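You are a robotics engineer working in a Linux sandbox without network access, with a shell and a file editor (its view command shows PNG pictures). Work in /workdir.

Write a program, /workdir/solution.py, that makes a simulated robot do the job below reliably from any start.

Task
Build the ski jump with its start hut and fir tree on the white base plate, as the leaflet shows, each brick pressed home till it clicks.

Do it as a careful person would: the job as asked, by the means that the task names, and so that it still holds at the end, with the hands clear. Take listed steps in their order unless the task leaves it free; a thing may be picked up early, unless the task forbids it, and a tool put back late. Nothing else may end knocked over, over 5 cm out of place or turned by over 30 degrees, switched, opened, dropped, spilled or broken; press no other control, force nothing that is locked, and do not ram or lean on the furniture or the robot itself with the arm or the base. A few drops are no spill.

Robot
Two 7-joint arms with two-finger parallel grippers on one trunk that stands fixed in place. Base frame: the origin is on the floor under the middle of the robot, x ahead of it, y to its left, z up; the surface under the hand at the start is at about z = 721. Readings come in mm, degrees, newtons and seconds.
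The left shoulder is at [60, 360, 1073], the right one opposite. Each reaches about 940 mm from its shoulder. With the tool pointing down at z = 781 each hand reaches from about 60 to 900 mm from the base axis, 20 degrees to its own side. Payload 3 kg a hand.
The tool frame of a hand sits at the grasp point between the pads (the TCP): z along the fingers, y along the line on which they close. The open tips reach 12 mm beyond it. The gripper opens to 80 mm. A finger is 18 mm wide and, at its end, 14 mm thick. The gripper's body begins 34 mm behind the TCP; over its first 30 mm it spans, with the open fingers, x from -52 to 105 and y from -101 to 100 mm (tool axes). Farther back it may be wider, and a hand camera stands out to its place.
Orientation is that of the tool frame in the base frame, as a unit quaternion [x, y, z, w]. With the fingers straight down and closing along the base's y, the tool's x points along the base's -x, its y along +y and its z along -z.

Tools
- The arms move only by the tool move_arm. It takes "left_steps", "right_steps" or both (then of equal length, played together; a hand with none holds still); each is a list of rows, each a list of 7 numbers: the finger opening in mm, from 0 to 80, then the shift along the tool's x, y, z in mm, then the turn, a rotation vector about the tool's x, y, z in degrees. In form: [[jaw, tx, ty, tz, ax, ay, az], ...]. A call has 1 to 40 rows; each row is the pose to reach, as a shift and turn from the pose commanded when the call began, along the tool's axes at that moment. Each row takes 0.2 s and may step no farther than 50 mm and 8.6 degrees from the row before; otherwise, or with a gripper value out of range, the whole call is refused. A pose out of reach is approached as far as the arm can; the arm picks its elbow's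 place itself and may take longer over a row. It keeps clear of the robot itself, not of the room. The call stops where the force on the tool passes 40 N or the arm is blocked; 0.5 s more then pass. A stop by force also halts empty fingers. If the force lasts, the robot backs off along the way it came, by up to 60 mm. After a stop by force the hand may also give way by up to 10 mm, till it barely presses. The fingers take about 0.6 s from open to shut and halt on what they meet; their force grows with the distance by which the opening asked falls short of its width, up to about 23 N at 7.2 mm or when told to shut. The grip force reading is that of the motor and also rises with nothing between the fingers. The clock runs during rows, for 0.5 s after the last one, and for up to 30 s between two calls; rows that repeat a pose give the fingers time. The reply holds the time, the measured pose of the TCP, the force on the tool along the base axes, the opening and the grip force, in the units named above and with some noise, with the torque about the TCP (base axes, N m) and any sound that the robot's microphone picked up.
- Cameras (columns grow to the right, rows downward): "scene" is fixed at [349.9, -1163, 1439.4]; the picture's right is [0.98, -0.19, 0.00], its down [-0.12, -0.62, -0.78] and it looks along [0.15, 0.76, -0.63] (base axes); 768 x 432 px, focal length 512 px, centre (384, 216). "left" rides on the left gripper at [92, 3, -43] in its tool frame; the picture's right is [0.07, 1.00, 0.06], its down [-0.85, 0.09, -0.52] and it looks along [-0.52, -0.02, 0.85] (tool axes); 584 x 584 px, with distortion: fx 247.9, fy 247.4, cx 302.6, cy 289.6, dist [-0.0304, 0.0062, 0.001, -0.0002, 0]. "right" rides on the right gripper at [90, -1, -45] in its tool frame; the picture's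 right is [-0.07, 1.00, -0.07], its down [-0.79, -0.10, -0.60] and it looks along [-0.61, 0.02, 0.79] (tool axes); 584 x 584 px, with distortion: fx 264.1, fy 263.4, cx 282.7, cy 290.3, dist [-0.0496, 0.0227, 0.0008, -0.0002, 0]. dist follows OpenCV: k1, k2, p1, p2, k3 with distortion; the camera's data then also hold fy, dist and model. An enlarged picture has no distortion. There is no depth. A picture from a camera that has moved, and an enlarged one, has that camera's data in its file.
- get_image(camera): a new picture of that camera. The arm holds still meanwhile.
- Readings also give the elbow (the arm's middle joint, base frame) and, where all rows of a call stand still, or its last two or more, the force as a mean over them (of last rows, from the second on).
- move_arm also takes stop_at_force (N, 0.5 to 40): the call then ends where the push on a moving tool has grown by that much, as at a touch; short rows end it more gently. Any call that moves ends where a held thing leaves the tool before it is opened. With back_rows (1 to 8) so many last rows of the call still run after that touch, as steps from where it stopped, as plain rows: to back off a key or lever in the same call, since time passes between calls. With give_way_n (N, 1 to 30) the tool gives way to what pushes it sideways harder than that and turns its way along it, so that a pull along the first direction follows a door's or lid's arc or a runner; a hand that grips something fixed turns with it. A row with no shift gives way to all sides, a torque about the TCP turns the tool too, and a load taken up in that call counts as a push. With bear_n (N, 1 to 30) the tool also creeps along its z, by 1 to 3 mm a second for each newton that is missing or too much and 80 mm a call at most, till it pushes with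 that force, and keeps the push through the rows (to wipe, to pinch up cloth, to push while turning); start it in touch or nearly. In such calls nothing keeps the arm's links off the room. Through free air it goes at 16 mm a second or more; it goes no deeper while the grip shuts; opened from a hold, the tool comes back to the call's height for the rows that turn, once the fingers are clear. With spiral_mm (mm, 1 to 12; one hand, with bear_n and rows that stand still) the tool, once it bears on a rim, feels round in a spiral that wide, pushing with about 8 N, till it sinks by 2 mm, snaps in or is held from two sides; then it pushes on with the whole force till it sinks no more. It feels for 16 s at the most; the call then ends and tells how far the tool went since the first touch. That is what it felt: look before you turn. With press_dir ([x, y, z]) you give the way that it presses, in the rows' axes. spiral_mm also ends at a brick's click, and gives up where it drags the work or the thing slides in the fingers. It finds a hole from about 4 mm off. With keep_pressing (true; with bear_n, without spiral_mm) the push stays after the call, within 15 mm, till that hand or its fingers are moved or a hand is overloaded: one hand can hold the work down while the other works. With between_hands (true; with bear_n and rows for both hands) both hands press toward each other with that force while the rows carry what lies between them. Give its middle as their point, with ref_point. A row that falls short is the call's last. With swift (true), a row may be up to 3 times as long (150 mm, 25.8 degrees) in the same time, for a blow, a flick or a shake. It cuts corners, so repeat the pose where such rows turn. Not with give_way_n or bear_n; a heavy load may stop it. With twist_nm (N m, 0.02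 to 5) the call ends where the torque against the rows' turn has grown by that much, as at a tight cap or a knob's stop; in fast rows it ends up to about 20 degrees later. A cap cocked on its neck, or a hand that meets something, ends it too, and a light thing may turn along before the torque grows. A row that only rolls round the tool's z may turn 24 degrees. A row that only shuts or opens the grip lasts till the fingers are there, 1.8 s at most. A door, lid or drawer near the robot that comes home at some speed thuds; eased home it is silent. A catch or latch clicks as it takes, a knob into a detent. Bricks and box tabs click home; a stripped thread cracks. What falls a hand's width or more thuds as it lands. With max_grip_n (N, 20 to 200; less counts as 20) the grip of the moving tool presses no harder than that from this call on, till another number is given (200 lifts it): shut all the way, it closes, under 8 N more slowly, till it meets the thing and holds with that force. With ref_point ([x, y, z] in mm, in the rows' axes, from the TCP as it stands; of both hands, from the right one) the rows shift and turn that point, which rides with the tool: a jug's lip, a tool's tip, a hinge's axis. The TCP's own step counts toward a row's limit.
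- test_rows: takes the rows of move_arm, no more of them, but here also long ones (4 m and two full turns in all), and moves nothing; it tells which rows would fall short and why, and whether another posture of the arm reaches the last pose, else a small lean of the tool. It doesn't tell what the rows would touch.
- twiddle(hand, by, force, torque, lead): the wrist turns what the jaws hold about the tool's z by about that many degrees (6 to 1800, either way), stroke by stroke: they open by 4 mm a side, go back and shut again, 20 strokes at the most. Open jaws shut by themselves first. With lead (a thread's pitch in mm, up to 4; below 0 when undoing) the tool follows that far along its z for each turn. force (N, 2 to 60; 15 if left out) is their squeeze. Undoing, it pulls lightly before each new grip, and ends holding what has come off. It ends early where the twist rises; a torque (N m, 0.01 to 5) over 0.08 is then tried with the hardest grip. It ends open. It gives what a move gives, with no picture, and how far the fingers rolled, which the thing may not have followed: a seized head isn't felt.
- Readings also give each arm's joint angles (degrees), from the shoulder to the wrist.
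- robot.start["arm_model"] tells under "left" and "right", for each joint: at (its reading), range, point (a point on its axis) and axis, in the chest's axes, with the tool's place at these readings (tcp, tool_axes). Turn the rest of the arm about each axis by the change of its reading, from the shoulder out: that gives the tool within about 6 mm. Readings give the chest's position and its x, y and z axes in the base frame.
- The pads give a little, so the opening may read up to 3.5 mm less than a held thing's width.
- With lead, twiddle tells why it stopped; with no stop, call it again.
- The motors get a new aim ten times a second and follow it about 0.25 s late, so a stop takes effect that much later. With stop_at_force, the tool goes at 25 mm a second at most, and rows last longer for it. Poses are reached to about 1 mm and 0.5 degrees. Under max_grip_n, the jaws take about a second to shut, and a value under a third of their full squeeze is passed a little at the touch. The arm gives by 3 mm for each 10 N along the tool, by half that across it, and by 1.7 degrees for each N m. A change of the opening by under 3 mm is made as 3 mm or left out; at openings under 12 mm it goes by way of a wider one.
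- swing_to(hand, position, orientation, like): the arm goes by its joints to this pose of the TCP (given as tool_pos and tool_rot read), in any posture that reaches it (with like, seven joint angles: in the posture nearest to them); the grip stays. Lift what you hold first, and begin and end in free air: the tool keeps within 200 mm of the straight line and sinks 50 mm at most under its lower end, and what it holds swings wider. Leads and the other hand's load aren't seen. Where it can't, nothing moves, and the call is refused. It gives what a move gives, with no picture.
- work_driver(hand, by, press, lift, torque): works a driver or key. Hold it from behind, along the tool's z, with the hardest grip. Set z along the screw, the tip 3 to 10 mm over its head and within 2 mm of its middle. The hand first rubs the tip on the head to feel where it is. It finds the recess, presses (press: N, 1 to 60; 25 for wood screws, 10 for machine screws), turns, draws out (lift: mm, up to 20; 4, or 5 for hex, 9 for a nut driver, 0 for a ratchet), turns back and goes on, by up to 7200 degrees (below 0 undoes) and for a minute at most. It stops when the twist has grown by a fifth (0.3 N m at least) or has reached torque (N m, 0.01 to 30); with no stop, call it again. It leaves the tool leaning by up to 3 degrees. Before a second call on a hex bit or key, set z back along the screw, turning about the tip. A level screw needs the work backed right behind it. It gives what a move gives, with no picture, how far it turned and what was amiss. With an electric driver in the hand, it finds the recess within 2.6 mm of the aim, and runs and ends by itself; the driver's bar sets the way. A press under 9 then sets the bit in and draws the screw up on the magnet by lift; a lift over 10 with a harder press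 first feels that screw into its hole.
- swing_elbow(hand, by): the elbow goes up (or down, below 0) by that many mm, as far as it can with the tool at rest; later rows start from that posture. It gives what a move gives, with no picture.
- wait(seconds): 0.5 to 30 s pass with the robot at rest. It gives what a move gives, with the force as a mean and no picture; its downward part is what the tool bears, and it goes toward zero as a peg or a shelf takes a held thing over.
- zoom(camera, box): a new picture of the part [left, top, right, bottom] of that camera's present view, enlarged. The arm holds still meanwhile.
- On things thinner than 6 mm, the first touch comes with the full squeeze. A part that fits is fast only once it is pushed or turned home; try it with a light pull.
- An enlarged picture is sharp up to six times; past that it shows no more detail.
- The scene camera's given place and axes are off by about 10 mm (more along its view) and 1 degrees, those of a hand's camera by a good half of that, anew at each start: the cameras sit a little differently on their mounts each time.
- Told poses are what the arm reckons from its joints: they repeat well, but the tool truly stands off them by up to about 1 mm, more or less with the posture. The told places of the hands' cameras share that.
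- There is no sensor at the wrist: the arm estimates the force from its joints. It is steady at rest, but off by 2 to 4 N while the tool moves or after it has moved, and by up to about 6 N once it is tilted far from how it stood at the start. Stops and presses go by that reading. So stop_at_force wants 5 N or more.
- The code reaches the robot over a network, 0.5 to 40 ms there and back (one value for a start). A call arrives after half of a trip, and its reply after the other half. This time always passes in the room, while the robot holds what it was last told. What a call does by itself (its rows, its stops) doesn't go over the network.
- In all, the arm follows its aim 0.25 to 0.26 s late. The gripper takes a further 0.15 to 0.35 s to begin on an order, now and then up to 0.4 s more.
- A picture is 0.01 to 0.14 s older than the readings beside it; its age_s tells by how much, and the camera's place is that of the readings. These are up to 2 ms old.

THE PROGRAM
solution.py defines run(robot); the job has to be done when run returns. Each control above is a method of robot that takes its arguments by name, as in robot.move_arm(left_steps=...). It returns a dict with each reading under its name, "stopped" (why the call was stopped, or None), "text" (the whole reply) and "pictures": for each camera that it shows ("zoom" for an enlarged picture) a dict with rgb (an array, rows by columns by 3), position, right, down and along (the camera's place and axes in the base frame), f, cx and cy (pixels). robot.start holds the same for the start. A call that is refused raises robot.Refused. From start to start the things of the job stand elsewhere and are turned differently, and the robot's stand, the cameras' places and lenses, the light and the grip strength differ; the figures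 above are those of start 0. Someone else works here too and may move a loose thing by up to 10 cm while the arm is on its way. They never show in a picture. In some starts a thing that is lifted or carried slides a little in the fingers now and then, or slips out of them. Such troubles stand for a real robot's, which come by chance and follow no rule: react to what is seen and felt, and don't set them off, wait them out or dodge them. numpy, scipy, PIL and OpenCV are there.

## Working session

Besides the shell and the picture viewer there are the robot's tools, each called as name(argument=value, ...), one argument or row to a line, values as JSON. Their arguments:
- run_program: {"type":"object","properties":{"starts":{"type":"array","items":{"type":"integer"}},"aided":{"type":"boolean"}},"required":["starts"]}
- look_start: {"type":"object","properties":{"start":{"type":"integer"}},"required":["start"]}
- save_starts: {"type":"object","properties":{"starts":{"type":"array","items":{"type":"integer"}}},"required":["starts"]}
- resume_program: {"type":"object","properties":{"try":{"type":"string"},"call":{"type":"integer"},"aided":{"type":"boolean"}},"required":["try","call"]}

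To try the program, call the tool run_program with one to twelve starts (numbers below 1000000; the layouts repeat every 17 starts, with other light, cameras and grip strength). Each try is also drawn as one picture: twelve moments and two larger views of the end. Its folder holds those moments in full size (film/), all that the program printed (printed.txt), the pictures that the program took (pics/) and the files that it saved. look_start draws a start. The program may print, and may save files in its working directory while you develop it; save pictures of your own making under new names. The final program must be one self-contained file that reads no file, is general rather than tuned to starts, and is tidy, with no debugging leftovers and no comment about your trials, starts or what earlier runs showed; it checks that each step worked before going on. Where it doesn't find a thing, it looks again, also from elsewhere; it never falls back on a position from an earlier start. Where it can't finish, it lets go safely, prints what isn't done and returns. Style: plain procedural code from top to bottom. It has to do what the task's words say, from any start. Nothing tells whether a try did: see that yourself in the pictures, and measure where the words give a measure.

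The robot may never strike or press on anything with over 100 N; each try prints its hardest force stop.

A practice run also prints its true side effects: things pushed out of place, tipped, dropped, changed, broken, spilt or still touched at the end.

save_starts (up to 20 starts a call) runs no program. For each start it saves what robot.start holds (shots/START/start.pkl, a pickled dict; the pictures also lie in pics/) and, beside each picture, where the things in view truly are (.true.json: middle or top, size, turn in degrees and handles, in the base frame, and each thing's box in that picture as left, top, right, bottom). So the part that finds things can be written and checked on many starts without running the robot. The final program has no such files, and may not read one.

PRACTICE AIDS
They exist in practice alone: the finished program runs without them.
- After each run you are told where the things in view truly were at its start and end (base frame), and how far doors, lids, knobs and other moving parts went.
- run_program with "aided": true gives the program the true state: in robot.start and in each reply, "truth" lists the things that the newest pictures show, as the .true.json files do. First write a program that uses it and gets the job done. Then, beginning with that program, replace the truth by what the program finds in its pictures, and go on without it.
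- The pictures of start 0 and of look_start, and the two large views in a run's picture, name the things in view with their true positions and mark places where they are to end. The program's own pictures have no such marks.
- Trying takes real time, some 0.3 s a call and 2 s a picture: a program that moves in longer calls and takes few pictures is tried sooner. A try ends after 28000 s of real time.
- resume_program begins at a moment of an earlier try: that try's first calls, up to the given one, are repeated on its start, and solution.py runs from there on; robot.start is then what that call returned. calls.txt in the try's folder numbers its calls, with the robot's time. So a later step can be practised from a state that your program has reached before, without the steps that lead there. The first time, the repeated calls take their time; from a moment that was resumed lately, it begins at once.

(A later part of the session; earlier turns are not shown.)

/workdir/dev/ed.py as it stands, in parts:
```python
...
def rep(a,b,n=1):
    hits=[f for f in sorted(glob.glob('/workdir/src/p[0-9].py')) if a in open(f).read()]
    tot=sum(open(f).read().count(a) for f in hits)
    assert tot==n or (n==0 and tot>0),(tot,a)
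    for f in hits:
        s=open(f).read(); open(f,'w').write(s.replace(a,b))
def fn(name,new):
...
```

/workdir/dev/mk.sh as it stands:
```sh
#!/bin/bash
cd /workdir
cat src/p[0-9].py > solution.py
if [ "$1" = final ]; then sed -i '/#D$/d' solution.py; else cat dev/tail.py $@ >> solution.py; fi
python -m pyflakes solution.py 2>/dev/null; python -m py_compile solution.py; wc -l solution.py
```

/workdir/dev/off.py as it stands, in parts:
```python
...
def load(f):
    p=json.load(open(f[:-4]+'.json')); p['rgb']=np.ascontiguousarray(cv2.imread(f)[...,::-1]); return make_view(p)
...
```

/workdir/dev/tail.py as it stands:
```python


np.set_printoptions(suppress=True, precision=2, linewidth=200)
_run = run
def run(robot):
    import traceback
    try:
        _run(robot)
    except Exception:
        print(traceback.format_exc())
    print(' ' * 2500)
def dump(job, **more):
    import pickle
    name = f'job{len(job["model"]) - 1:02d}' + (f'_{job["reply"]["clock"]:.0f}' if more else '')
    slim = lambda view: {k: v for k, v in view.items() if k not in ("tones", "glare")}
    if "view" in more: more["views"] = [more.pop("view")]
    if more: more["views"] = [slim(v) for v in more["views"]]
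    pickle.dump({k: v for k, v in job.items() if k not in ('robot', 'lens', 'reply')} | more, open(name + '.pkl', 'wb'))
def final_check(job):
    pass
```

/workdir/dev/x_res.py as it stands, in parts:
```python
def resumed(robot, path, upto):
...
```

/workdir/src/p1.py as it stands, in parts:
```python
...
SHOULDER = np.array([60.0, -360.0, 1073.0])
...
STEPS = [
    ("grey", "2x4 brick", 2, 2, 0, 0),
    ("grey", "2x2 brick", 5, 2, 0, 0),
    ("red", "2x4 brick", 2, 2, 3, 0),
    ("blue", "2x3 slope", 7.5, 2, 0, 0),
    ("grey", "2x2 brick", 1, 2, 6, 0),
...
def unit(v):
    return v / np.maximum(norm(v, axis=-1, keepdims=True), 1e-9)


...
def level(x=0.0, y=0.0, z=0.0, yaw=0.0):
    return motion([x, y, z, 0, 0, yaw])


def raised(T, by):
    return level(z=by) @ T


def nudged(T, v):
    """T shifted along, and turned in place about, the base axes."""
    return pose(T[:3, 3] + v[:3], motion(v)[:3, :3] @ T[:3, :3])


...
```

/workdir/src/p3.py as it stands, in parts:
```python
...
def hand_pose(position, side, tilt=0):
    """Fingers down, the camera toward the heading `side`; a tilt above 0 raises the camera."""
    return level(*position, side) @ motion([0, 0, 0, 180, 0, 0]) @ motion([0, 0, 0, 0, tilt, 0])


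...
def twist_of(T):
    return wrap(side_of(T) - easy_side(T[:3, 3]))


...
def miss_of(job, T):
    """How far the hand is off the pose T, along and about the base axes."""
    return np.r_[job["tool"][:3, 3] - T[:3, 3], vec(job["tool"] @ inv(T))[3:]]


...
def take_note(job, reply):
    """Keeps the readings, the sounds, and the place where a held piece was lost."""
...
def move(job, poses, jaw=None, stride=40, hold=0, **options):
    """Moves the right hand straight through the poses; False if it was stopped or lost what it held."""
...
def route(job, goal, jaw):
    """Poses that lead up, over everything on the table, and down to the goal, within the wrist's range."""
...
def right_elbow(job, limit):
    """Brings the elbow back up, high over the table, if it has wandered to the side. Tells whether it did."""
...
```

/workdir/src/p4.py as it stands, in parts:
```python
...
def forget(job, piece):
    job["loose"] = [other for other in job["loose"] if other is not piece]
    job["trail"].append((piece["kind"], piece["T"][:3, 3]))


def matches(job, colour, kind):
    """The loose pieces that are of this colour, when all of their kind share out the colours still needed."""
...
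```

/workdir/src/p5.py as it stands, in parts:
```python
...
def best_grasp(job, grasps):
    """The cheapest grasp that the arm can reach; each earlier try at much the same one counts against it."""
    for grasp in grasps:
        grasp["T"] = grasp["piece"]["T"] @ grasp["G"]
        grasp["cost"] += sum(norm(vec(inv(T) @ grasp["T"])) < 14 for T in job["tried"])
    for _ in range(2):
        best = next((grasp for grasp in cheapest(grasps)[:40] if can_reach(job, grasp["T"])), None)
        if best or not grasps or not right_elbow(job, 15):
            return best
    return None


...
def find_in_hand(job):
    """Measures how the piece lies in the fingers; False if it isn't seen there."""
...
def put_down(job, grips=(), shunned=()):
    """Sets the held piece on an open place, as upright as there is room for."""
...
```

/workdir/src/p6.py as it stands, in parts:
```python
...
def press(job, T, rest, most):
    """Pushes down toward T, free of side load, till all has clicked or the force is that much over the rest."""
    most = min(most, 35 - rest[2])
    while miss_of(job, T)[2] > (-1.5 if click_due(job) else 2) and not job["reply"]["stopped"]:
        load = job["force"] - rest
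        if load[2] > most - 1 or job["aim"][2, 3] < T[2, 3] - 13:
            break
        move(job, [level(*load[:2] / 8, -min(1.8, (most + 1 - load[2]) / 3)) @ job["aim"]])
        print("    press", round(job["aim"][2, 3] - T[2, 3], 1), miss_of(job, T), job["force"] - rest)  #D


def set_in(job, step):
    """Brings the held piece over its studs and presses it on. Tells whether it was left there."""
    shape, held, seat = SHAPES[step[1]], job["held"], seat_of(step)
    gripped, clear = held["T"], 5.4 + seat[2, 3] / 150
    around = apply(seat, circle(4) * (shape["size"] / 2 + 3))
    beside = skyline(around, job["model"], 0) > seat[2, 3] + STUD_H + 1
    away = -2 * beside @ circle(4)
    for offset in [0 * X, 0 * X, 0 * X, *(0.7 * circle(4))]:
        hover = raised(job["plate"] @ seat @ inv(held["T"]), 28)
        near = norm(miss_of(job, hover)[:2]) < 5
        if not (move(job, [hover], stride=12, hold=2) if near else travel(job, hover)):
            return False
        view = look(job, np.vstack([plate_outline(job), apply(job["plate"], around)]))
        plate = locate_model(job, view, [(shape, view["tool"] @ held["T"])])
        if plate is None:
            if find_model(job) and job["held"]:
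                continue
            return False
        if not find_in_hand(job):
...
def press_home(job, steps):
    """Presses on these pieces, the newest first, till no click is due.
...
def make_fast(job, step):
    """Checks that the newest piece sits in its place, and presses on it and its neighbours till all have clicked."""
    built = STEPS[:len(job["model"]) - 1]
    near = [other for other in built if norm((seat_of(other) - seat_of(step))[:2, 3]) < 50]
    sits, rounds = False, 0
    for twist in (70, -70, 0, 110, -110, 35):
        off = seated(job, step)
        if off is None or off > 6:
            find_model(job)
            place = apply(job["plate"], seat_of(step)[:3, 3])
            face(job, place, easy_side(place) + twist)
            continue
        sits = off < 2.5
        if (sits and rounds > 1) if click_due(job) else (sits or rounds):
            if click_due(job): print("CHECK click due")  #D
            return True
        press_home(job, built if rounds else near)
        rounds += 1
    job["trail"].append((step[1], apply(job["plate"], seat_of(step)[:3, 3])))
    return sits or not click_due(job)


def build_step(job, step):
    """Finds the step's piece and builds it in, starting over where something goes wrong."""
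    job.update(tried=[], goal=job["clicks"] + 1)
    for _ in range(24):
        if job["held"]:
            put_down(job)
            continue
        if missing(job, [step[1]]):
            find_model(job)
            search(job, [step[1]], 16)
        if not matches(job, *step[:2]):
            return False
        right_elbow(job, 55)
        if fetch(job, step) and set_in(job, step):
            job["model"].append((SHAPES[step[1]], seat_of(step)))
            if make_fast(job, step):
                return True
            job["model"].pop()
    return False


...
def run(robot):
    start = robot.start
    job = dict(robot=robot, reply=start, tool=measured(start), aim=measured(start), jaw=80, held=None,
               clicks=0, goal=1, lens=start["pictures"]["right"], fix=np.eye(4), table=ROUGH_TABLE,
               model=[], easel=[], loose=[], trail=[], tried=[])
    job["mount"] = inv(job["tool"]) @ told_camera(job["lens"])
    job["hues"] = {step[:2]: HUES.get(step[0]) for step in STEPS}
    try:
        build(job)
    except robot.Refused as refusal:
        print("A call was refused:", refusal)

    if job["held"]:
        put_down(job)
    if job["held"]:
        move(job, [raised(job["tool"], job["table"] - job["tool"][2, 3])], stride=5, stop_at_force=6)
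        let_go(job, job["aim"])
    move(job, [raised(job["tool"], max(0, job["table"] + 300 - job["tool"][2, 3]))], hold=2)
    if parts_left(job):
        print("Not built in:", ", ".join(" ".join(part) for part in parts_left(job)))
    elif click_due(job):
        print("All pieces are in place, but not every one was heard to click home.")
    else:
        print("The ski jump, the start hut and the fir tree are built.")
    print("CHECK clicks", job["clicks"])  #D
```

```bash
cd /workdir && python - <<'EOF'
for d in ('045_start1005','039_start121'):
    t=open(f'runs/{d}/printed.txt').read().split('\nSTEP ')
    print('\n'.join([l[:150] for l in t[1].split('\n') if l.strip().startswith(('at ','take','put','swu','swi','STOP','LOST'))][:9]))
    print()
t=open(f'runs/045_start1005/printed.txt').read().split('\nSTEP ')
print('\n'.join([l[:150] for l in t[1].split('\n') if l.strip().startswith(('at ','take','put','swu','swi','STOP','LOST'))][-19:]))
EOF
sed -n 118,192p src/p3.py
```

```text
  take 2x4 brick [ 823.91 -723.81  720.84    0.      0.     92.6 ] twist -17 cost 1.21 jaw 77 up [-0.45  0.   -0.89]
     at [ 821. -724.  792.] off [ 0.4 -0.  -0.1 -0.   0.   0.3] tw -17 [-39.  71.  20.  58.  -5.  31. -35.]
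     at [ 505. -429.  790.] off [-0.1 -0.2  0.3 -0.2  0.2 -0.1] tw -36 [-31.  27.  21. 156.   6. -28. -21.]
  put down [ 508.23 -429.13  720.84    0.      0.     90.  ] up 1.0 [-0.45  0.   -0.89]
  take 2x4 brick [ 508.23 -429.13  720.84    0.      0.     90.  ] twist 54 cost 1.5 jaw 46 up [ 0.  0. -1.]
     at [ 510. -430.  805.] off [ 1.7 -1.  16.5  0.4  0.1 -0.1] tw 54 [-68.  30.  51. 141. -51.  29. -63.]
  take 2x4 brick [ 508.23 -429.13  720.84    0.      0.     90.  ] twist -126 cost 1.99 jaw 46 up [ 0.  0. -1.]
     at [ 508. -429.  788.] off [-0.1  0.2 -0.7 -0.2  0.   0.3] tw -126 [-29.  21.  16. 144. -21.  17.  96.]
  take 2x4 brick [ 513.56 -426.43  720.84    0.      0.     91.19] twist -35 cost 2.09 jaw 78 up [ 0.  0. -1.]

     at [ 660. -360. 1093.] off [ 0.  -0.2 -0.4 -0.1  0.1  0.2] tw 0 [-46.  12.  49. 105. -10.  68. -38.]
   swung [3.9, 8.1, -4.2, 105.0, 0.8, 66.9, -45.8]
  take 2x4 brick [ 822.6  -724.65  721.07    0.      0.     92.43] twist -17 cost 1.18 jaw 77 up [-0.45  0.   -0.89]
     at [ 816. -726.  792.] off [-2.7 -1.6 -0.1 -0.1  0.3 -0.2] tw -17 [-24.  68.  -5.  58.  31.  33. -50.]
     at [ 504. -430.  789.] off [-0.1 -0.3 -0.8 -0.1 -0.1  0.2] tw -36 [-52.  36.  46. 154.  33. -32. -51.]
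  put down [ 507.48 -429.88  721.07    0.      0.     90.  ] up 1.0 [-0.45  0.   -0.89]
  take 2x4 brick [ 507.48 -429.88  721.07    0.      0.     90.  ] twist 54 cost 1.5 jaw 46 up [ 0.  0. -1.]
     at [ 509. -431.  806.] off [ 1.5 -0.9 16.8 -0.1  0.4  0. ] tw 54 [-64.  28.  48. 142. -48.  28. -65.]
  take 2x4 brick [ 507.48 -429.88  721.07    0.      0.     90.  ] twist -36 cost 2.05 jaw 78 up [ 0.  0. -1.]

     at [ 562. -345.  887.] off [-0.6  0.7 -0.9 -0.2  0.   0.1] tw 115 [-133.  -16.  135.  133.   20.   42. -174.]
     at [ 660. -357. 1092.] off [ 0.4  2.6 -0.9 -0.6 -0.   0. ] tw 0 [-118.  -19.  112.  104.   19.   69.  -57.]
   swung [2.5, 8.1, -2.7, 105.0, 0.4, 66.9, -45.1]
  take 2x4 brick [ 558.32 -351.19  730.34    0.45   -0.26  -63.3 ] twist 71 cost 1.52 jaw 46 up [-0.   -0.01 -1.  ]
     at [ 558. -351.  789.] off [-0.4  0.4 -0.2  0.2  0.3  0.1] tw 71 [  -2.   24.    2.  137.   -2.   20. -115.]
     at [ 566. -351.  785.] off [  6.   -1.5   9.   -0.2   0.  -36.1] tw -111 [ -75.   75.   74.  128.  -88.   69. -209.]
     at [ 492. -278.  794.] off [-0.2  0.1  0.5  0.2 -0.1 -0.2] tw -146 [ -76.   78.   77.  140.  -92.   72. -207.]
  put down [ 492.   -277.6   720.84    0.      0.    -89.63] up 1.0 [ 0.  0. -1.]
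     at [ 494. -278.  786.] off [-166.    81.6 -307.2    0.2    0.2 -133.2] tw 0 [ -76.   79.   76.  140.  -93.   72. -209.]
   swung [-71.4, 70.2, 70.7, 138.2, -81.1, 72.0, -192.3]
  take 2x4 brick [ 492.   -277.6   720.84    0.      0.    -89.63] twist -145 cost 2.59 jaw 46 up [ 0.  0. -1.]
     at [ 492. -278.  788.] off [ 0.2 -0.2 -0.5 -0.4  0.2  0.3] tw -145 [ -73.   71.   74.  140.  -89.   66. -207.]
     at [ 494. -278.  792.] off [-166.4   81.7 -301.1   -0.    -0.3 -133.1] tw 0 [ -75.   74.   75.  140.  -90.   68. -209.]
   swung [4.6, 8.1, -5.0, 105.1, 1.0, 66.8, -45.9]
  take 2x4 brick [ 484.69 -284.74  720.84    0.      0.     88.58] twist 34 cost 1.56 jaw 46 up [ 0.  0. -1.]
     at [ 484. -286.  789.] off [-0.3 -0.8  0.1 -0.4 -0.2 -0.4] tw 34 [  8.  17.   2. 149.  -4.  13. -75.]
  take 2x4 brick [ 478.74 -316.97  720.84    0.      0.     72.32] twist 21 cost 1.89 jaw 42 up [ 0.  0. -1.]
     at [ 479. -318.  789.] off [ 0.4 -0.7 -0.  -0.2 -0.1 -0.5] tw 21 [  7.  16.  -1. 151.   0.  12. -66.]
     at [ 560. -350.  776.] off [ 0.1 -1.2  0.1 -0.1  0.1  0.1] tw -110 [ 31.  29. -25. 134.  33.  22.  42.]

def move(job, poses, jaw=None, stride=40, hold=0, **options):
    """Moves the right hand straight through the poses; False if it was stopped or lost what it held."""
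    job["jaw"] = job["jaw"] if jaw is None else min(jaw, 80)
    rows, held = rows_for(job["aim"], poses, job["jaw"], stride), job["held"]
    path = [job["aim"] @ motion(row[1:]) for row in rows + rows[-1:] * hold]
    for leg in (path[k:k + 40] for k in range(0, len(path), 40)):
        take_note(job, job["robot"].move_arm(right_steps=rows_for(job["aim"], leg, job["jaw"], 49, 8.5), **options))
        if job["reply"]["stopped"]:
            print("   STOP", job["reply"]["clock"], job["reply"]["stopped"], job["tool"][:3, 3], job["force"])  #D
            line = [job["aim"] @ motion(row[1:]) for row in rows_for(job["aim"], leg, 0, 0.3, 0.1)]
            nearest = min(line, key=lambda T: norm(miss_of(job, T)))
            job["aim"] = nearest if "row's line" in job["reply"]["text"] else job["tool"]
            return False
        job["aim"] = leg[-1]
    return job["held"] is held


def route(job, goal, jaw):
    """Poses that lead up, over everything on the table, and down to the goal, within the wrist's range."""
    ends = job["aim"], goal
    sides = [easy_side(T[:3, 3]) + twist_of(T) for T in ends]
    leans = [vec(inv(hand_pose(T[:3, 3], side)) @ T) for T, side in zip(ends, sides)]
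    shift = goal[:3, 3] - ends[0][:3, 3]
    n = int(max(norm(shift) / 39, np.hypot(sides[1] - sides[0], norm(leans[1] - leans[0])) / 7.3)) + 1
    path = [hand_pose(ends[0][:3, 3] + t * shift, sides[0] + t * (sides[1] - sides[0]))
            @ motion(leans[0] + t * (leans[1] - leans[0])) for t in np.linspace(0, 1, n + 1)]
    points = np.vstack([hand_points(job, jaw, job["held"]), hand_points(job, job["reply"]["right_opening"])])
    tall = fixtures(job) + parts_of(piece for piece in job["loose"] if piece["fallen"])
    air = SLIDE if job["held"] else 10
    floors = [T[2, 3] + max(air - clearance(points, T, tall, 10), job["table"] + 52 - apply(T, points)[:, 2].min())
              for T in path]
    floors = ndimage.maximum_filter(floors, 5)
    floors = np.minimum(np.maximum.accumulate(floors), np.maximum.accumulate(floors[::-1])[::-1])
    return [raised(T, max(0, floor - T[2, 3])) for T, floor in zip(path, floors)] + [goal]


def can_reach(job, goal):
    path = route(job, goal, 40)
    rows = rows_for(job["aim"], path[:-2:2] + path[-2:], job["jaw"], 400, 60)
    return "right hand would fall short" not in job["robot"].test_rows(right_steps=rows)


def travel(job, goal, jaw=None):
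    """Takes the hand to the goal through free air; False if it didn't get there."""
    path = route(job, goal, job["reply"]["right_opening"] if jaw is None else jaw)
    if path[0][2, 3] > job["tool"][2, 3] + 5 and not move(job, path[:1], stride=25):
        return False
    moved = move(job, path[1:], jaw, hold=2)
    print("     at", job["tool"][:3, 3].round(), "off", miss_of(job, goal).round(1), "tw", round(twist_of(goal)), np.round(job["reply"]["right_joint angles"]))  #D
    if norm(miss_of(job, goal)) > 3:
        job["aim"] = job["tool"]
    return moved and norm(miss_of(job, goal)) < 8


def right_elbow(job, limit):
    """Brings the elbow back up, high over the table, if it has wandered to the side. Tells whether it did."""
    if abs(job["reply"]["right_joint angles"][2]) < limit:
        return False
    high = hand_pose(SHOULDER + [600, 0, 20], 225)
    travel(job, high)
    try:
        reply = job["robot"].swing_to(hand="right", position=high[:3, 3].tolist(), like=[0, 15, 0, 100, 0, 65, -45],
                                      orientation=Rotation.from_matrix(high[:3, :3]).as_quat().tolist())
    except job["robot"].Refused:
        print("   swing refused")  #D
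        return False
    take_note(job, reply)
    job["aim"] = job["tool"]
    print("   swung", reply["right_joint angles"])  #D
    return True


def face(job, target, side, tilt=0, across=0, far=215):
    """Takes the camera to where it looks down at the target from the heading `side`."""
```

```bash
cd /workdir && cat > dev/x_short.py <<'EOF'

def run(robot):
    job = resumed(robot, '045_start1000/job09.pkl', 9)
    job["jaw"] = 0
    print(job["reply"]["right_joint angles"], job["tool"][:3, 3])
    move(job, [raised(job["aim"], 300)])
    print(job["reply"]["text"][:900]); print({k: v for k, v in job["reply"].items() if k not in ("text", "pictures") and not k.startswith("left")})
    print(job["reply"]["right_joint angles"], job["tool"][:3, 3])
    take_note(job, robot.move_arm(right_steps=[[0] * 7] * 2))
    print("still", job["reply"]["right_joint angles"], job["tool"][:3, 3])
    job["aim"] = job["tool"]
    rise = SHOULDER[2] - job["tool"][2, 3]
    lean = unit(np.cross(job["tool"][:3, 3] - SHOULDER, Z)) * rise / 6
    move(job, [nudged(job["tool"], np.r_[rise * Z, lean])])
    print(job["reply"]["text"][:400])
    print("lean", job["reply"]["right_joint angles"], job["tool"][:3, 3])
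    print(' ' * 10)
EOF
dev/mk.sh dev/x_res.py dev/x_short.py
```

```text
1713 solution.py
```

resume_program(
  try="045_start1000",
  call=354,
)

```text
start 1000: the program ran to its end; ended at 432 s after 4 calls; force stops 0; side effects: jump is still touched; picture: runs/046_start1000/film.png
truly, at the start (base frame, mm): white base plate middle [599.0, -369.0, 728.0], turned 121.0 degrees; grey two-by-four brick middle [839.0, -716.0, 735.0], turned 153.0 degrees; grey two-by-two brick middle [492.0, -161.0, 735.0], turned 125.0 degrees; blue two-by-three sloped brick middle [449.0, -207.0, 735.0], turned 147.0 degrees; red two-by-four brick middle [454.0, -15.0, 735.0], turned -54.0 degrees; blue two-by-three sloped brick middle [393.0, -276.0, 735.0], turned 135.0 degrees; grey two-by-two brick middle [797.0, -626.0, 735.0], turned 108.0 degrees; blue two-by-three sloped brick middle [646.0, -575.0, 735.0], turned -62.0 degrees; blue one-by-two building tile middle [364.0, -158.0, 726.0], turned -108.0 degrees; orange two-by-two sloped brick middle [453.0, -301.0, 735.0], turned 122.0 degrees; yellow three-by-four building plate middle [296.0, -136.0, 728.0], turned -43.0 degrees; red one-by-two window frame middle [605.0, -521.0, 744.0], turned -36.0 degrees; red one-by-two window frame middle [433.0, -74.0, 744.0], turned 107.0 degrees; black two-by-four building plate middle [812.0, -459.0, 728.0], turned -52.0 degrees; brown two-by-two brick middle [676.0, -633.0, 735.0], turned -62.0 degrees; red two-by-two sloped brick middle [764.0, -534.0, 735.0], turned 145.0 degrees
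truly, at the end (base frame, mm): white base plate middle [597.0, -368.0, 728.0], turned 121.0 degrees; grey two-by-four brick middle [537.0, -330.0, 741.0], turned 121.0 degrees; grey two-by-two brick middle [561.0, -371.0, 741.0], turned -59.0 degrees; blue two-by-three sloped brick middle [565.0, -378.0, 760.0], turned -59.0 degrees; blue two-by-three sloped brick middle [549.0, -351.0, 780.0], turned -59.0 degrees; blue two-by-three sloped brick middle [582.0, -405.0, 741.0], turned -59.0 degrees; blue one-by-two building tile middle [599.0, -433.0, 733.0], turned -149.0 degrees; orange two-by-two sloped brick middle [464.0, -253.0, 1071.0], turned 175.0 degrees; yellow three-by-four building plate middle [533.0, -323.0, 792.0], turned -149.0 degrees; red one-by-two window frame middle [605.0, -521.0, 744.0], turned -36.0 degrees; red one-by-two window frame middle [433.0, -74.0, 744.0], turned 107.0 degrees; black two-by-four building plate middle [812.0, -459.0, 728.0], turned -52.0 degrees; brown two-by-two brick middle [676.0, -633.0, 735.0], turned -62.0 degrees; red two-by-two sloped brick middle [764.0, -534.0, 735.0], turned 145.0 degrees; red two-by-two sloped brick middle [352.0, -87.0, 735.0], turned -21.0 degrees; green four-by-four building plate middle [863.0, -549.0, 728.0], turned -90.0 degrees
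[33.1, 35.4, -25.0, 119.6, -151.2, -31.0, -12.8] [ 458.3 -254.5  788.1]
clock: 428.0
left_tool_pos: [401.5, 359.3, 1073.5]
left_tool_rot: [0.0, 1.0, 0.0, 0.001]
left_wrist_force: [-0.1, -0.8, -1.1]
left_torque: [0.03, -0.08, -0.01]
left_opening: 79.9
left_grasp_force: 0.0
left_joint angles: [9.8, -38.2, -8.9, 153.5, -6.1, 64.4, 5.4]
left_elbow: [-67.1, 395.2, 1372.1]
right_tool_pos: [457.2, -255.1, 823.7]
right_tool_rot: [1.0, -0.002, 0.004, -0.003]
right_wrist_force: [-0.8, -0.8, -1.8]
right_torque: [0.02, -0.12, -0.09]
right_opening: 30.7
right_grasp_force: 39.6
right_joint angles: [28.7, 29.2, -18.4, 120.1, -163.0, -32.6, -1.7]
right_elbow: [267.9, -275.8, 1310.0]
right hand out of reach, approached as far as the arm can: row 2 (row 2: joint 5, 6 at its end (1 is at the shoulder); short by 38.0 mm and 0.0 degrees)
right joints allow a turn about the tool's z of: [120.0, -200.0]
chest position: [0.0, 0.1, 1072.9]
chest axes: [[1.0, 0.0, 0.0], [0.0, 1.0, 0.
{'stopped': None, 'clock': 428.0, 'right_tool_pos': [457.2, -255.1, 823.7], 'right_tool_rot': [1.0, -0.002, 0.004, -0.003], 'right_wrist_force': [-0.8, -0.8, -1.8], 'right_torque': [0.02, -0.12, -0.09], 'right_opening': 30.7, 'right_grasp_force': 39.6, 'right_joint angles': [28.7, 29.2, -18.4, 120.1, -163.0, -32.6, -1.7], 'right_elbow': [267.9, -275.8, 1310.0], 'right hand out of reach, approached as far as the arm can': 'row 2 (row 2: joint 5, 6 at its end (1 is at the shoulder); short by 38.0 mm and 0.0 degrees)', "right joints allow a turn about the tool's z of": [120.0, -200.0], 'chest position': [0.0, 0.1, 1072.9], 'chest axes': [[1.0, 0.0, 0.0], [0.0, 1.0, 0.0], [0.0, 0.0, 1.0]]}
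[28.7, 29.2, -18.4, 120.1, -163.0, -32.6, -1.7] [ 457.2 -255.1  823.7]
still [28.7, 29.2, -18.4, 120.1, -163.0, -32.6, -1.7] [ 457.3 -255.1  823.7]
clock: 431.6
left_tool_pos: [401.7, 359.3, 1073.3]
left_tool_rot: [0.0, 1.0, 0.0, 0.001]
left_wrist_force: [-0.7, -0.2, -0.9]
left_torque: [-0.06, 0.01, -0.08]
left_opening: 79.9
left_grasp_force: 0.0
left_joint angles: [9.8, -38.2, -8.9, 153.5, -6.1, 64.4, 5.4]
left_elbow: [-67.1, 395.2, 1372.1]
right_tool_pos: [457.9, -254.1, 1074.3]
right_tool_rot: [0.934, -0.003, 0.346, -0.091]
right_wrist_for
lean [148.7, 27.8, -152.9, 147.5, -120.8, -27.6, -48.9] [ 457.9 -254.1 1074.3]
```

```bash
cd /workdir && cat dev/ed.py && python - <<'EOF'
exec(open('/workdir/dev/ed.py').read())
rep('''    """Moves the right hand straight through the poses; False if it was stopped or lost what it held."""''',
    '''    """Moves the right hand straight through the poses; False if it was stopped, fell short or lost what it held."""''')
rep('''        if job["reply"]["stopped"]:
            print("   STOP", job["reply"]["clock"], job["reply"]["stopped"], job["tool"][:3, 3], job["force"])  #D
''','''        if job["reply"]["stopped"] or "right hand out of reach" in job["reply"]["text"]:
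            print("   STOP", job["reply"]["clock"], job["reply"]["stopped"] or [v for k, v in job["reply"].items() if "out of reach" in k], job["tool"][:3, 3], job["force"])  #D
''')
fn('travel','''def follow_route(job, goal, jaw=None):
    path = route(job, goal, job["reply"]["right_opening"] if jaw is None else jaw)
    if path[0][2, 3] < job["tool"][2, 3] + 5 or move(job, path[:1], stride=25):
        move(job, path[1:], jaw, hold=2)
    print("     at", job["tool"][:3, 3].round(), "off", miss_of(job, goal).round(1), "tw", round(twist_of(goal)), np.round(job["reply"]["right_joint angles"]))  #D
    if norm(miss_of(job, goal)) > 3:
        job["aim"] = job["tool"]
    return norm(miss_of(job, goal)) < 8
''')
fn('right_elbow','''def ease_arm(job, limit):
    """Swings the arm, high over the table, into its easy posture if elbow or wrist has wandered. Tells if it did."""
    joints = job["reply"]["right_joint angles"]
    if max(abs(joints[2]), 0.6 * abs(joints[4])) < limit:
        return False
    high = hand_pose(SHOULDER + [600, 0, 20], 225)
    follow_route(job, high)
    for _ in range(3):
        # With a joint of the wrist at its end, the hand can only rise if it leans along with the forearm.
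        rise, roll = SHOULDER[2] - job["tool"][2, 3], job["reply"]["right_joint angles"][6]
        if rise > 10:
            lean = unit(np.cross(job["tool"][:3, 3] - SHOULDER, Z)) * rise / 6
            move(job, [nudged(job["aim"], np.r_[rise * Z, lean]) @ level(yaw=np.clip(roll, -150, 60) - roll)])
            print("   leaned", job["tool"][:3, 3], job["reply"]["right_joint angles"])  #D
    if job["tool"][2, 3] < SHOULDER[2] - 100:
        return False
    try:
        reply = job["robot"].swing_to(hand="right", position=high[:3, 3].tolist(), like=[0, 15, 0, 100, 0, 65, -45],
                                      orientation=Rotation.from_matrix(high[:3, :3]).as_quat().tolist())
    except job["robot"].Refused:
        print("   swing refused")  #D
        return False
    take_note(job, reply)
    job["aim"] = job["tool"]
    print("   swung", reply["right_joint angles"], reply["stopped"])  #D
    return True


def travel(job, goal, jaw=None):
    """Takes the hand to the goal through free air; False if it didn't get there.

    Where the arm falls short it tries again, with an empty hand also from its easy posture.
    """
    held = job["held"]
    for attempt in range(3):
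        if attempt == 2 and (held or not ease_arm(job, 30)):
            break
        arrived = follow_route(job, goal, jaw)
        if job["reply"]["stopped"] or job["held"] is not held:
            break
        if arrived:
            return True
    return False
''')
rep('not right_elbow(job, 15)','not ease_arm(job, 15)')
rep('''    for _ in range(24):
        if job["held"]:
            put_down(job)
            continue
''','''    for attempt in range(24):
        if job["held"]:
            put_down(job)
        if job["held"]:
            ease_arm(job, 15)
            continue
''')
rep('        right_elbow(job, 55)','        ease_arm(job, 55 if attempt < 3 else 25)')
rep('''        near = norm(miss_of(job, hover)[:2]) < 5
''','''        near = norm(miss_of(job, hover) * [1, 1, 0, 0.3, 0.3, 0.3]) < 5
''')
rep('''        if load[2] > most - 1 or job["aim"][2, 3] < T[2, 3] - 13:
            break
        move(job, [level(*load[:2] / 8, -min(1.8, (most + 1 - load[2]) / 3)) @ job["aim"]])
''','''        deeper = level(*load[:2] / 8, -min(1.8, (most + 1 - load[2]) / 3)) @ job["aim"]
        if load[2] > most - 1 or job["aim"][2, 3] < T[2, 3] - 13 or not move(job, [deeper]):
            break
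''')
EOF
grep -n right_elbow src/*.py dev/*.py; cat > dev/x_short.py <<'EOF'

def run(robot):
    job = resumed(robot, '045_start1000/job09.pkl', 9)
    job["jaw"] = 0
    piece = matches(job, "orange", "2x2 slope")[0]
    forget(job, piece)
    job["held"] = dict(piece, T=inv(job["tool"]) @ level(*job["tool"][:2, 3], job["tool"][2, 3] - 19, 180), width=31.7)
    print(find_in_hand(job))
    print("SET", set_in(job, STEPS[9]))
    for step in STEPS[9:11]:
        print("STEP", step)
        print(build_step(job, step))
    print(' ' * 2500)
EOF
dev/mk.sh dev/x_res.py dev/x_short.py
```

```text
import glob
def rep(a,b,n=1):
    hits=[f for f in sorted(glob.glob('/workdir/src/p[0-9].py')) if a in open(f).read()]
    tot=sum(open(f).read().count(a) for f in hits)
    assert tot==n or (n==0 and tot>0),(tot,a)
    for f in hits:
        s=open(f).read(); open(f,'w').write(s.replace(a,b))
def fn(name,new):
    import re
    for f in sorted(glob.glob('/workdir/src/p[0-9].py')):
        s=open(f).read(); m=re.search(r'^def '+name+r'\(.*?(?=\n\n\n|\n\n\Z|\n\Z)',s,re.S|re.M)
        if m:
            e=m.end()+(3 if not new.strip() and s[m.end():m.end()+3]=='\n\n\n' else 0)
            open(f,'w').write(s[:m.start()]+new.strip('\n')+s[e:]); return
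    raise KeyError(name)
1736 solution.py
```

resume_program(
  try="045_start1000",
  call=354,
)

```text
start 1000: the program ran to its end; ended at 494 s after 52 calls; force stops 0; side effects: the hand isn't clear of jump; picture: runs/047_start1000/film.png
truly, at the start (base frame, mm): white base plate middle [599.0, -369.0, 728.0], turned 121.0 degrees; grey two-by-four brick middle [839.0, -716.0, 735.0], turned 153.0 degrees; grey two-by-two brick middle [492.0, -161.0, 735.0], turned 125.0 degrees; blue two-by-three sloped brick middle [449.0, -207.0, 735.0], turned 147.0 degrees; red two-by-four brick middle [454.0, -15.0, 735.0], turned -54.0 degrees; blue two-by-three sloped brick middle [393.0, -276.0, 735.0], turned 135.0 degrees; grey two-by-two brick middle [797.0, -626.0, 735.0], turned 108.0 degrees; blue two-by-three sloped brick middle [646.0, -575.0, 735.0], turned -62.0 degrees; blue one-by-two building tile middle [364.0, -158.0, 726.0], turned -108.0 degrees; orange two-by-two sloped brick middle [453.0, -301.0, 735.0], turned 122.0 degrees; yellow three-by-four building plate middle [296.0, -136.0, 728.0], turned -43.0 degrees; red one-by-two window frame middle [605.0, -521.0, 744.0], turned -36.0 degrees; red one-by-two window frame middle [433.0, -74.0, 744.0], turned 107.0 degrees; black two-by-four building plate middle [812.0, -459.0, 728.0], turned -52.0 degrees; brown two-by-two brick middle [676.0, -633.0, 735.0], turned -62.0 degrees; red two-by-two sloped brick middle [764.0, -534.0, 735.0], turned 145.0 degrees
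truly, at the end (base frame, mm): white base plate middle [597.0, -369.0, 728.0], turned 121.0 degrees; grey two-by-four brick middle [537.0, -330.0, 741.0], turned 121.0 degrees; grey two-by-two brick middle [561.0, -372.0, 741.0], turned -59.0 degrees; blue two-by-three sloped brick middle [565.0, -378.0, 760.0], turned -59.0 degrees; red two-by-four brick middle [537.0, -330.0, 760.0], turned -59.0 degrees; blue two-by-three sloped brick middle [549.0, -351.0, 780.0], turned -59.0 degrees; blue two-by-three sloped brick middle [582.0, -406.0, 741.0], turned -59.0 degrees; blue one-by-two building tile middle [598.0, -433.0, 733.0], turned -149.0 degrees; orange two-by-two sloped brick middle [610.0, -454.0, 741.0], turned 121.0 degrees; yellow three-by-four building plate middle [533.0, -323.0, 792.0], turned -149.0 degrees; red one-by-two window frame middle [549.0, -304.0, 815.0], turned -60.0 degrees; red one-by-two window frame middle [433.0, -74.0, 744.0], turned 107.0 degrees; black two-by-four building plate middle [812.0, -459.0, 728.0], turned -52.0 degrees; brown two-by-two brick middle [676.0, -633.0, 735.0], turned -62.0 degrees; red two-by-two sloped brick middle [764.0, -534.0, 735.0], turned 145.0 degrees; red two-by-two sloped brick middle [352.0, -87.0, 735.0], turned -21.0 degrees
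```

```bash
cd /workdir && sed 's/  */ /g' runs/047_start1000/printed.txt | cut -c1-190 | head -60
```

```text
 in hand [-0.81 -0.39 -0.51 -0.13 1.21 -0.69] 0.9 1
True
 STOP 428.2 ['row 3 (row 3: joint 5, 6 at its end (1 is at the shoulder); short by 15.0 mm and 0.0 degrees)'] [ 457.5 -254.6 824.6] [-2. -0.1 -1.1]
 at [ 458. -255. 825.] off [-152.5 198.4 48. -0.7 -1.7 57.9] tw 86 [ 29. 29. -18. 120. -163. -33. -2.]
 STOP 429.0 ['row 1 (row 1: joint 5, 6 at its end (1 is at the shoulder); short by 9.0 mm and 0.0 degrees)'] [ 456.7 -255. 830.4] [-0.2 -1.9 -1.5]
 at [ 457. -255. 830.] off [-153.3 198. 53.8 -0.9 -2.3 57.9] tw 86 [ 29. 28. -19. 121. -163. -33. -2.]
SET False
STEP ('orange', '2x2 slope', 11, 2, 0, 180)
 at [ 456. -253. 795.] off [-0.2 0.1 0. -0. 0. -0.2] tw 120 [ 31. 34. -22. 119. -156. -32. -8.]
 put down [ 456.92 -252.88 723. 0. 0. 179.43] up 1.0 [-0.02 0. -1. ]
 in hand [-0.03 0.02 -0.02 0.04 0.06 0.06] 0.9 1
 unload [ 0.1 -1.2 -1.8]
 STOP 438.1 ['row 2 (row 2: joint 5, 6 at its end (1 is at the shoulder); short by 12.0 mm and 4.0 degrees)'] [ 470.7 -262.3 806.3] [-0.3 -1.5 -2.6]
 at [ 471. -262. 806.] off [-189.3 97.7 -286.7 0.1 0.1 124.2] tw 0 [ 25. 33. -15. 116. -164. -32. 9.]
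 leaned [ 471.1 -263.3 1073.1] [146.6, 27.0, -153.2, 149.3, -112.3, -26.1, -49.2]
 swung [7.0, 8.1, -7.4, 104.9, 1.1, 67.0, -45.8] None
 take 2x2 slope [ 456.92 -252.88 723. 0. 0. 179.43] twist 119 cost 1.62 jaw 46 up [ 0. 0. -1.]
 at [ 457. -252. 790.] off [-0. 0.6 -0.8 0. 0.1 -0.1] tw 119 [ 8. 16. 6. 153. -7. 12. -159.]
 seen [-0.01 0.27 0.15 0. 0. -0.41] 0.88 67 12
 down [ 0.56 -0.55 0.75 0.11 -0.12 0.28] [ 0.5 -1.9 -0.8]
 down [ 0.56 -0.55 0.65 0.11 -0.12 0.28] [ 0.5 -1.9 -0.7] again
 shut 30.7 39.9 [ 0.5 -2. -0.8]
 at [ 611. -454. 774.] off [-0. -0.3 -1. 0.2 0. -0.2] tw 86 [ -5. 32. -4. 124. 6. 24. -135.]
 model [-0.21 -0.04 0.1 -0.15 -0.02 -0.15] 0.77 143 610
 in hand [ 0.37 -0.16 -3.5 0.19 -0.77 0.03] 0.89 2
 slack 5.6 side 0 twist 86 [-4.9, 32.1, -4.3, 123.6, 5.6, 24.5, -134.7]
 steer [ 0.17 0.17 4.99 0.01 0.02 -0.05] [-0.6 -0.6 -0.8]
 dab [-0.23 0.07 3.09 0.01 0.02 -0.05] [-3.1 -0.7 5.7] aim [-0.08 -0.09]
 press -1.0 [-0.13 -0.03 2.89 0.06 -0.14 -0.05] [-1.5 0. 10.2]
 press -2.8 [ 0.17 -0.03 1.89 0.06 -0.14 -0.05] [-2.3 -0.5 11. ]
 heard click 
 press -4.6 [ 0.07 -0.03 0.29 0.01 0.02 -0.05] [-3.2 0.1 12. ]
 unload [ 0.3 -0.8 1.5]
 model [-0.03 -0.74 -0.45 -0.2 -0.04 -0.14] 0.79 354 1142
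 seated [ 0.39 -0.04 0.2 -0.06 -0.91 0.14] 0.87
True
STEP ('red', 'window', 1, 3.5, 10, 0)
 take window [ 604.31 -522.03 723. 0. 0. 143.74] twist 25 cost 1.66 jaw 46 up [ 0. 0. -1.]
 at [ 604. -522. 791.] off [-0.3 -0.4 -0.5 -0.1 -0.1 0. ] tw 25 [ 2. 32. -17. 122. 20. 28. -84.]
 seen [ 0.31 -1.37 -0.26 0. 0. 0.27] 0.88 80 53
 down [ 0.16 0.46 0.44 0.15 -0.05 0.26] [-0.3 -1.3 -1.1]
 shut 31.4 40.9 [-0.2 -1.3 -1.1]
 at [ 547. -304. 840.] off [-0.1 -0.3 -0.9 0.1 -0.2 -0.1] tw -21 [ 32. 17. -24. 139. 15. 26. -35.]
 model [ 0.42 -0.11 0.26 -0.3 -0.03 -0.07] 0.79 323 1222
 in hand [ 0.1 -0.19 0.32 -0.35 0.25 0.27] 0.85 1
 slack 3.6 side -90 twist -21 [32.3, 16.6, -23.9, 139.0, 15.1, 26.4, -35.2]
 steer [-0.07 -0.14 5.52 0.28 -0.04 -0.25] [-0.2 -1.3 -1.4]
 dab [ 0.33 0.06 1.62 -0.16 -0.16 -0.14] [-1.8 -1.2 2.8] aim [0.04 0.07]
 heard click 
 press -1.0 [ 0.53 -0.24 0.32 -0.2 -0.05 -0.25] [-2.1 0.2 5. ]
 unload [-1.3 -1.4 1.8]
 model [ 0.58 0.17 -0.09 -0.36 -0.08 -0.08] 0.77 438 1402
 seated [ 0.03 0.4 0.04 0.38 -0.21 0.16] 0.86
True
 
```

```bash
cd /workdir && python - <<'EOF'
exec(open('/workdir/dev/ed.py').read())
rep('''    move(job, [raised(job["tool"], max(0, job["table"] + 300 - job["tool"][2, 3]))], hold=2)
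''','''    if not move(job, [raised(job["tool"], max(0, job["table"] + 300 - job["tool"][2, 3]))], hold=2):
        ease_arm(job, 0)
''')
rep('''        press_home(job, built if rounds else near)
''','''        if rounds == 3:
            break
        press_home(job, built if rounds else near)
''')
EOF
sed -i "s/' slip' if 'left the' in l else l\[10:70\])/' slip' if 'left the' in l else l[10:62])/" dev/ev; dev/mk.sh; cp -r src bak/src_048
```

```text
1687 solution.py
```

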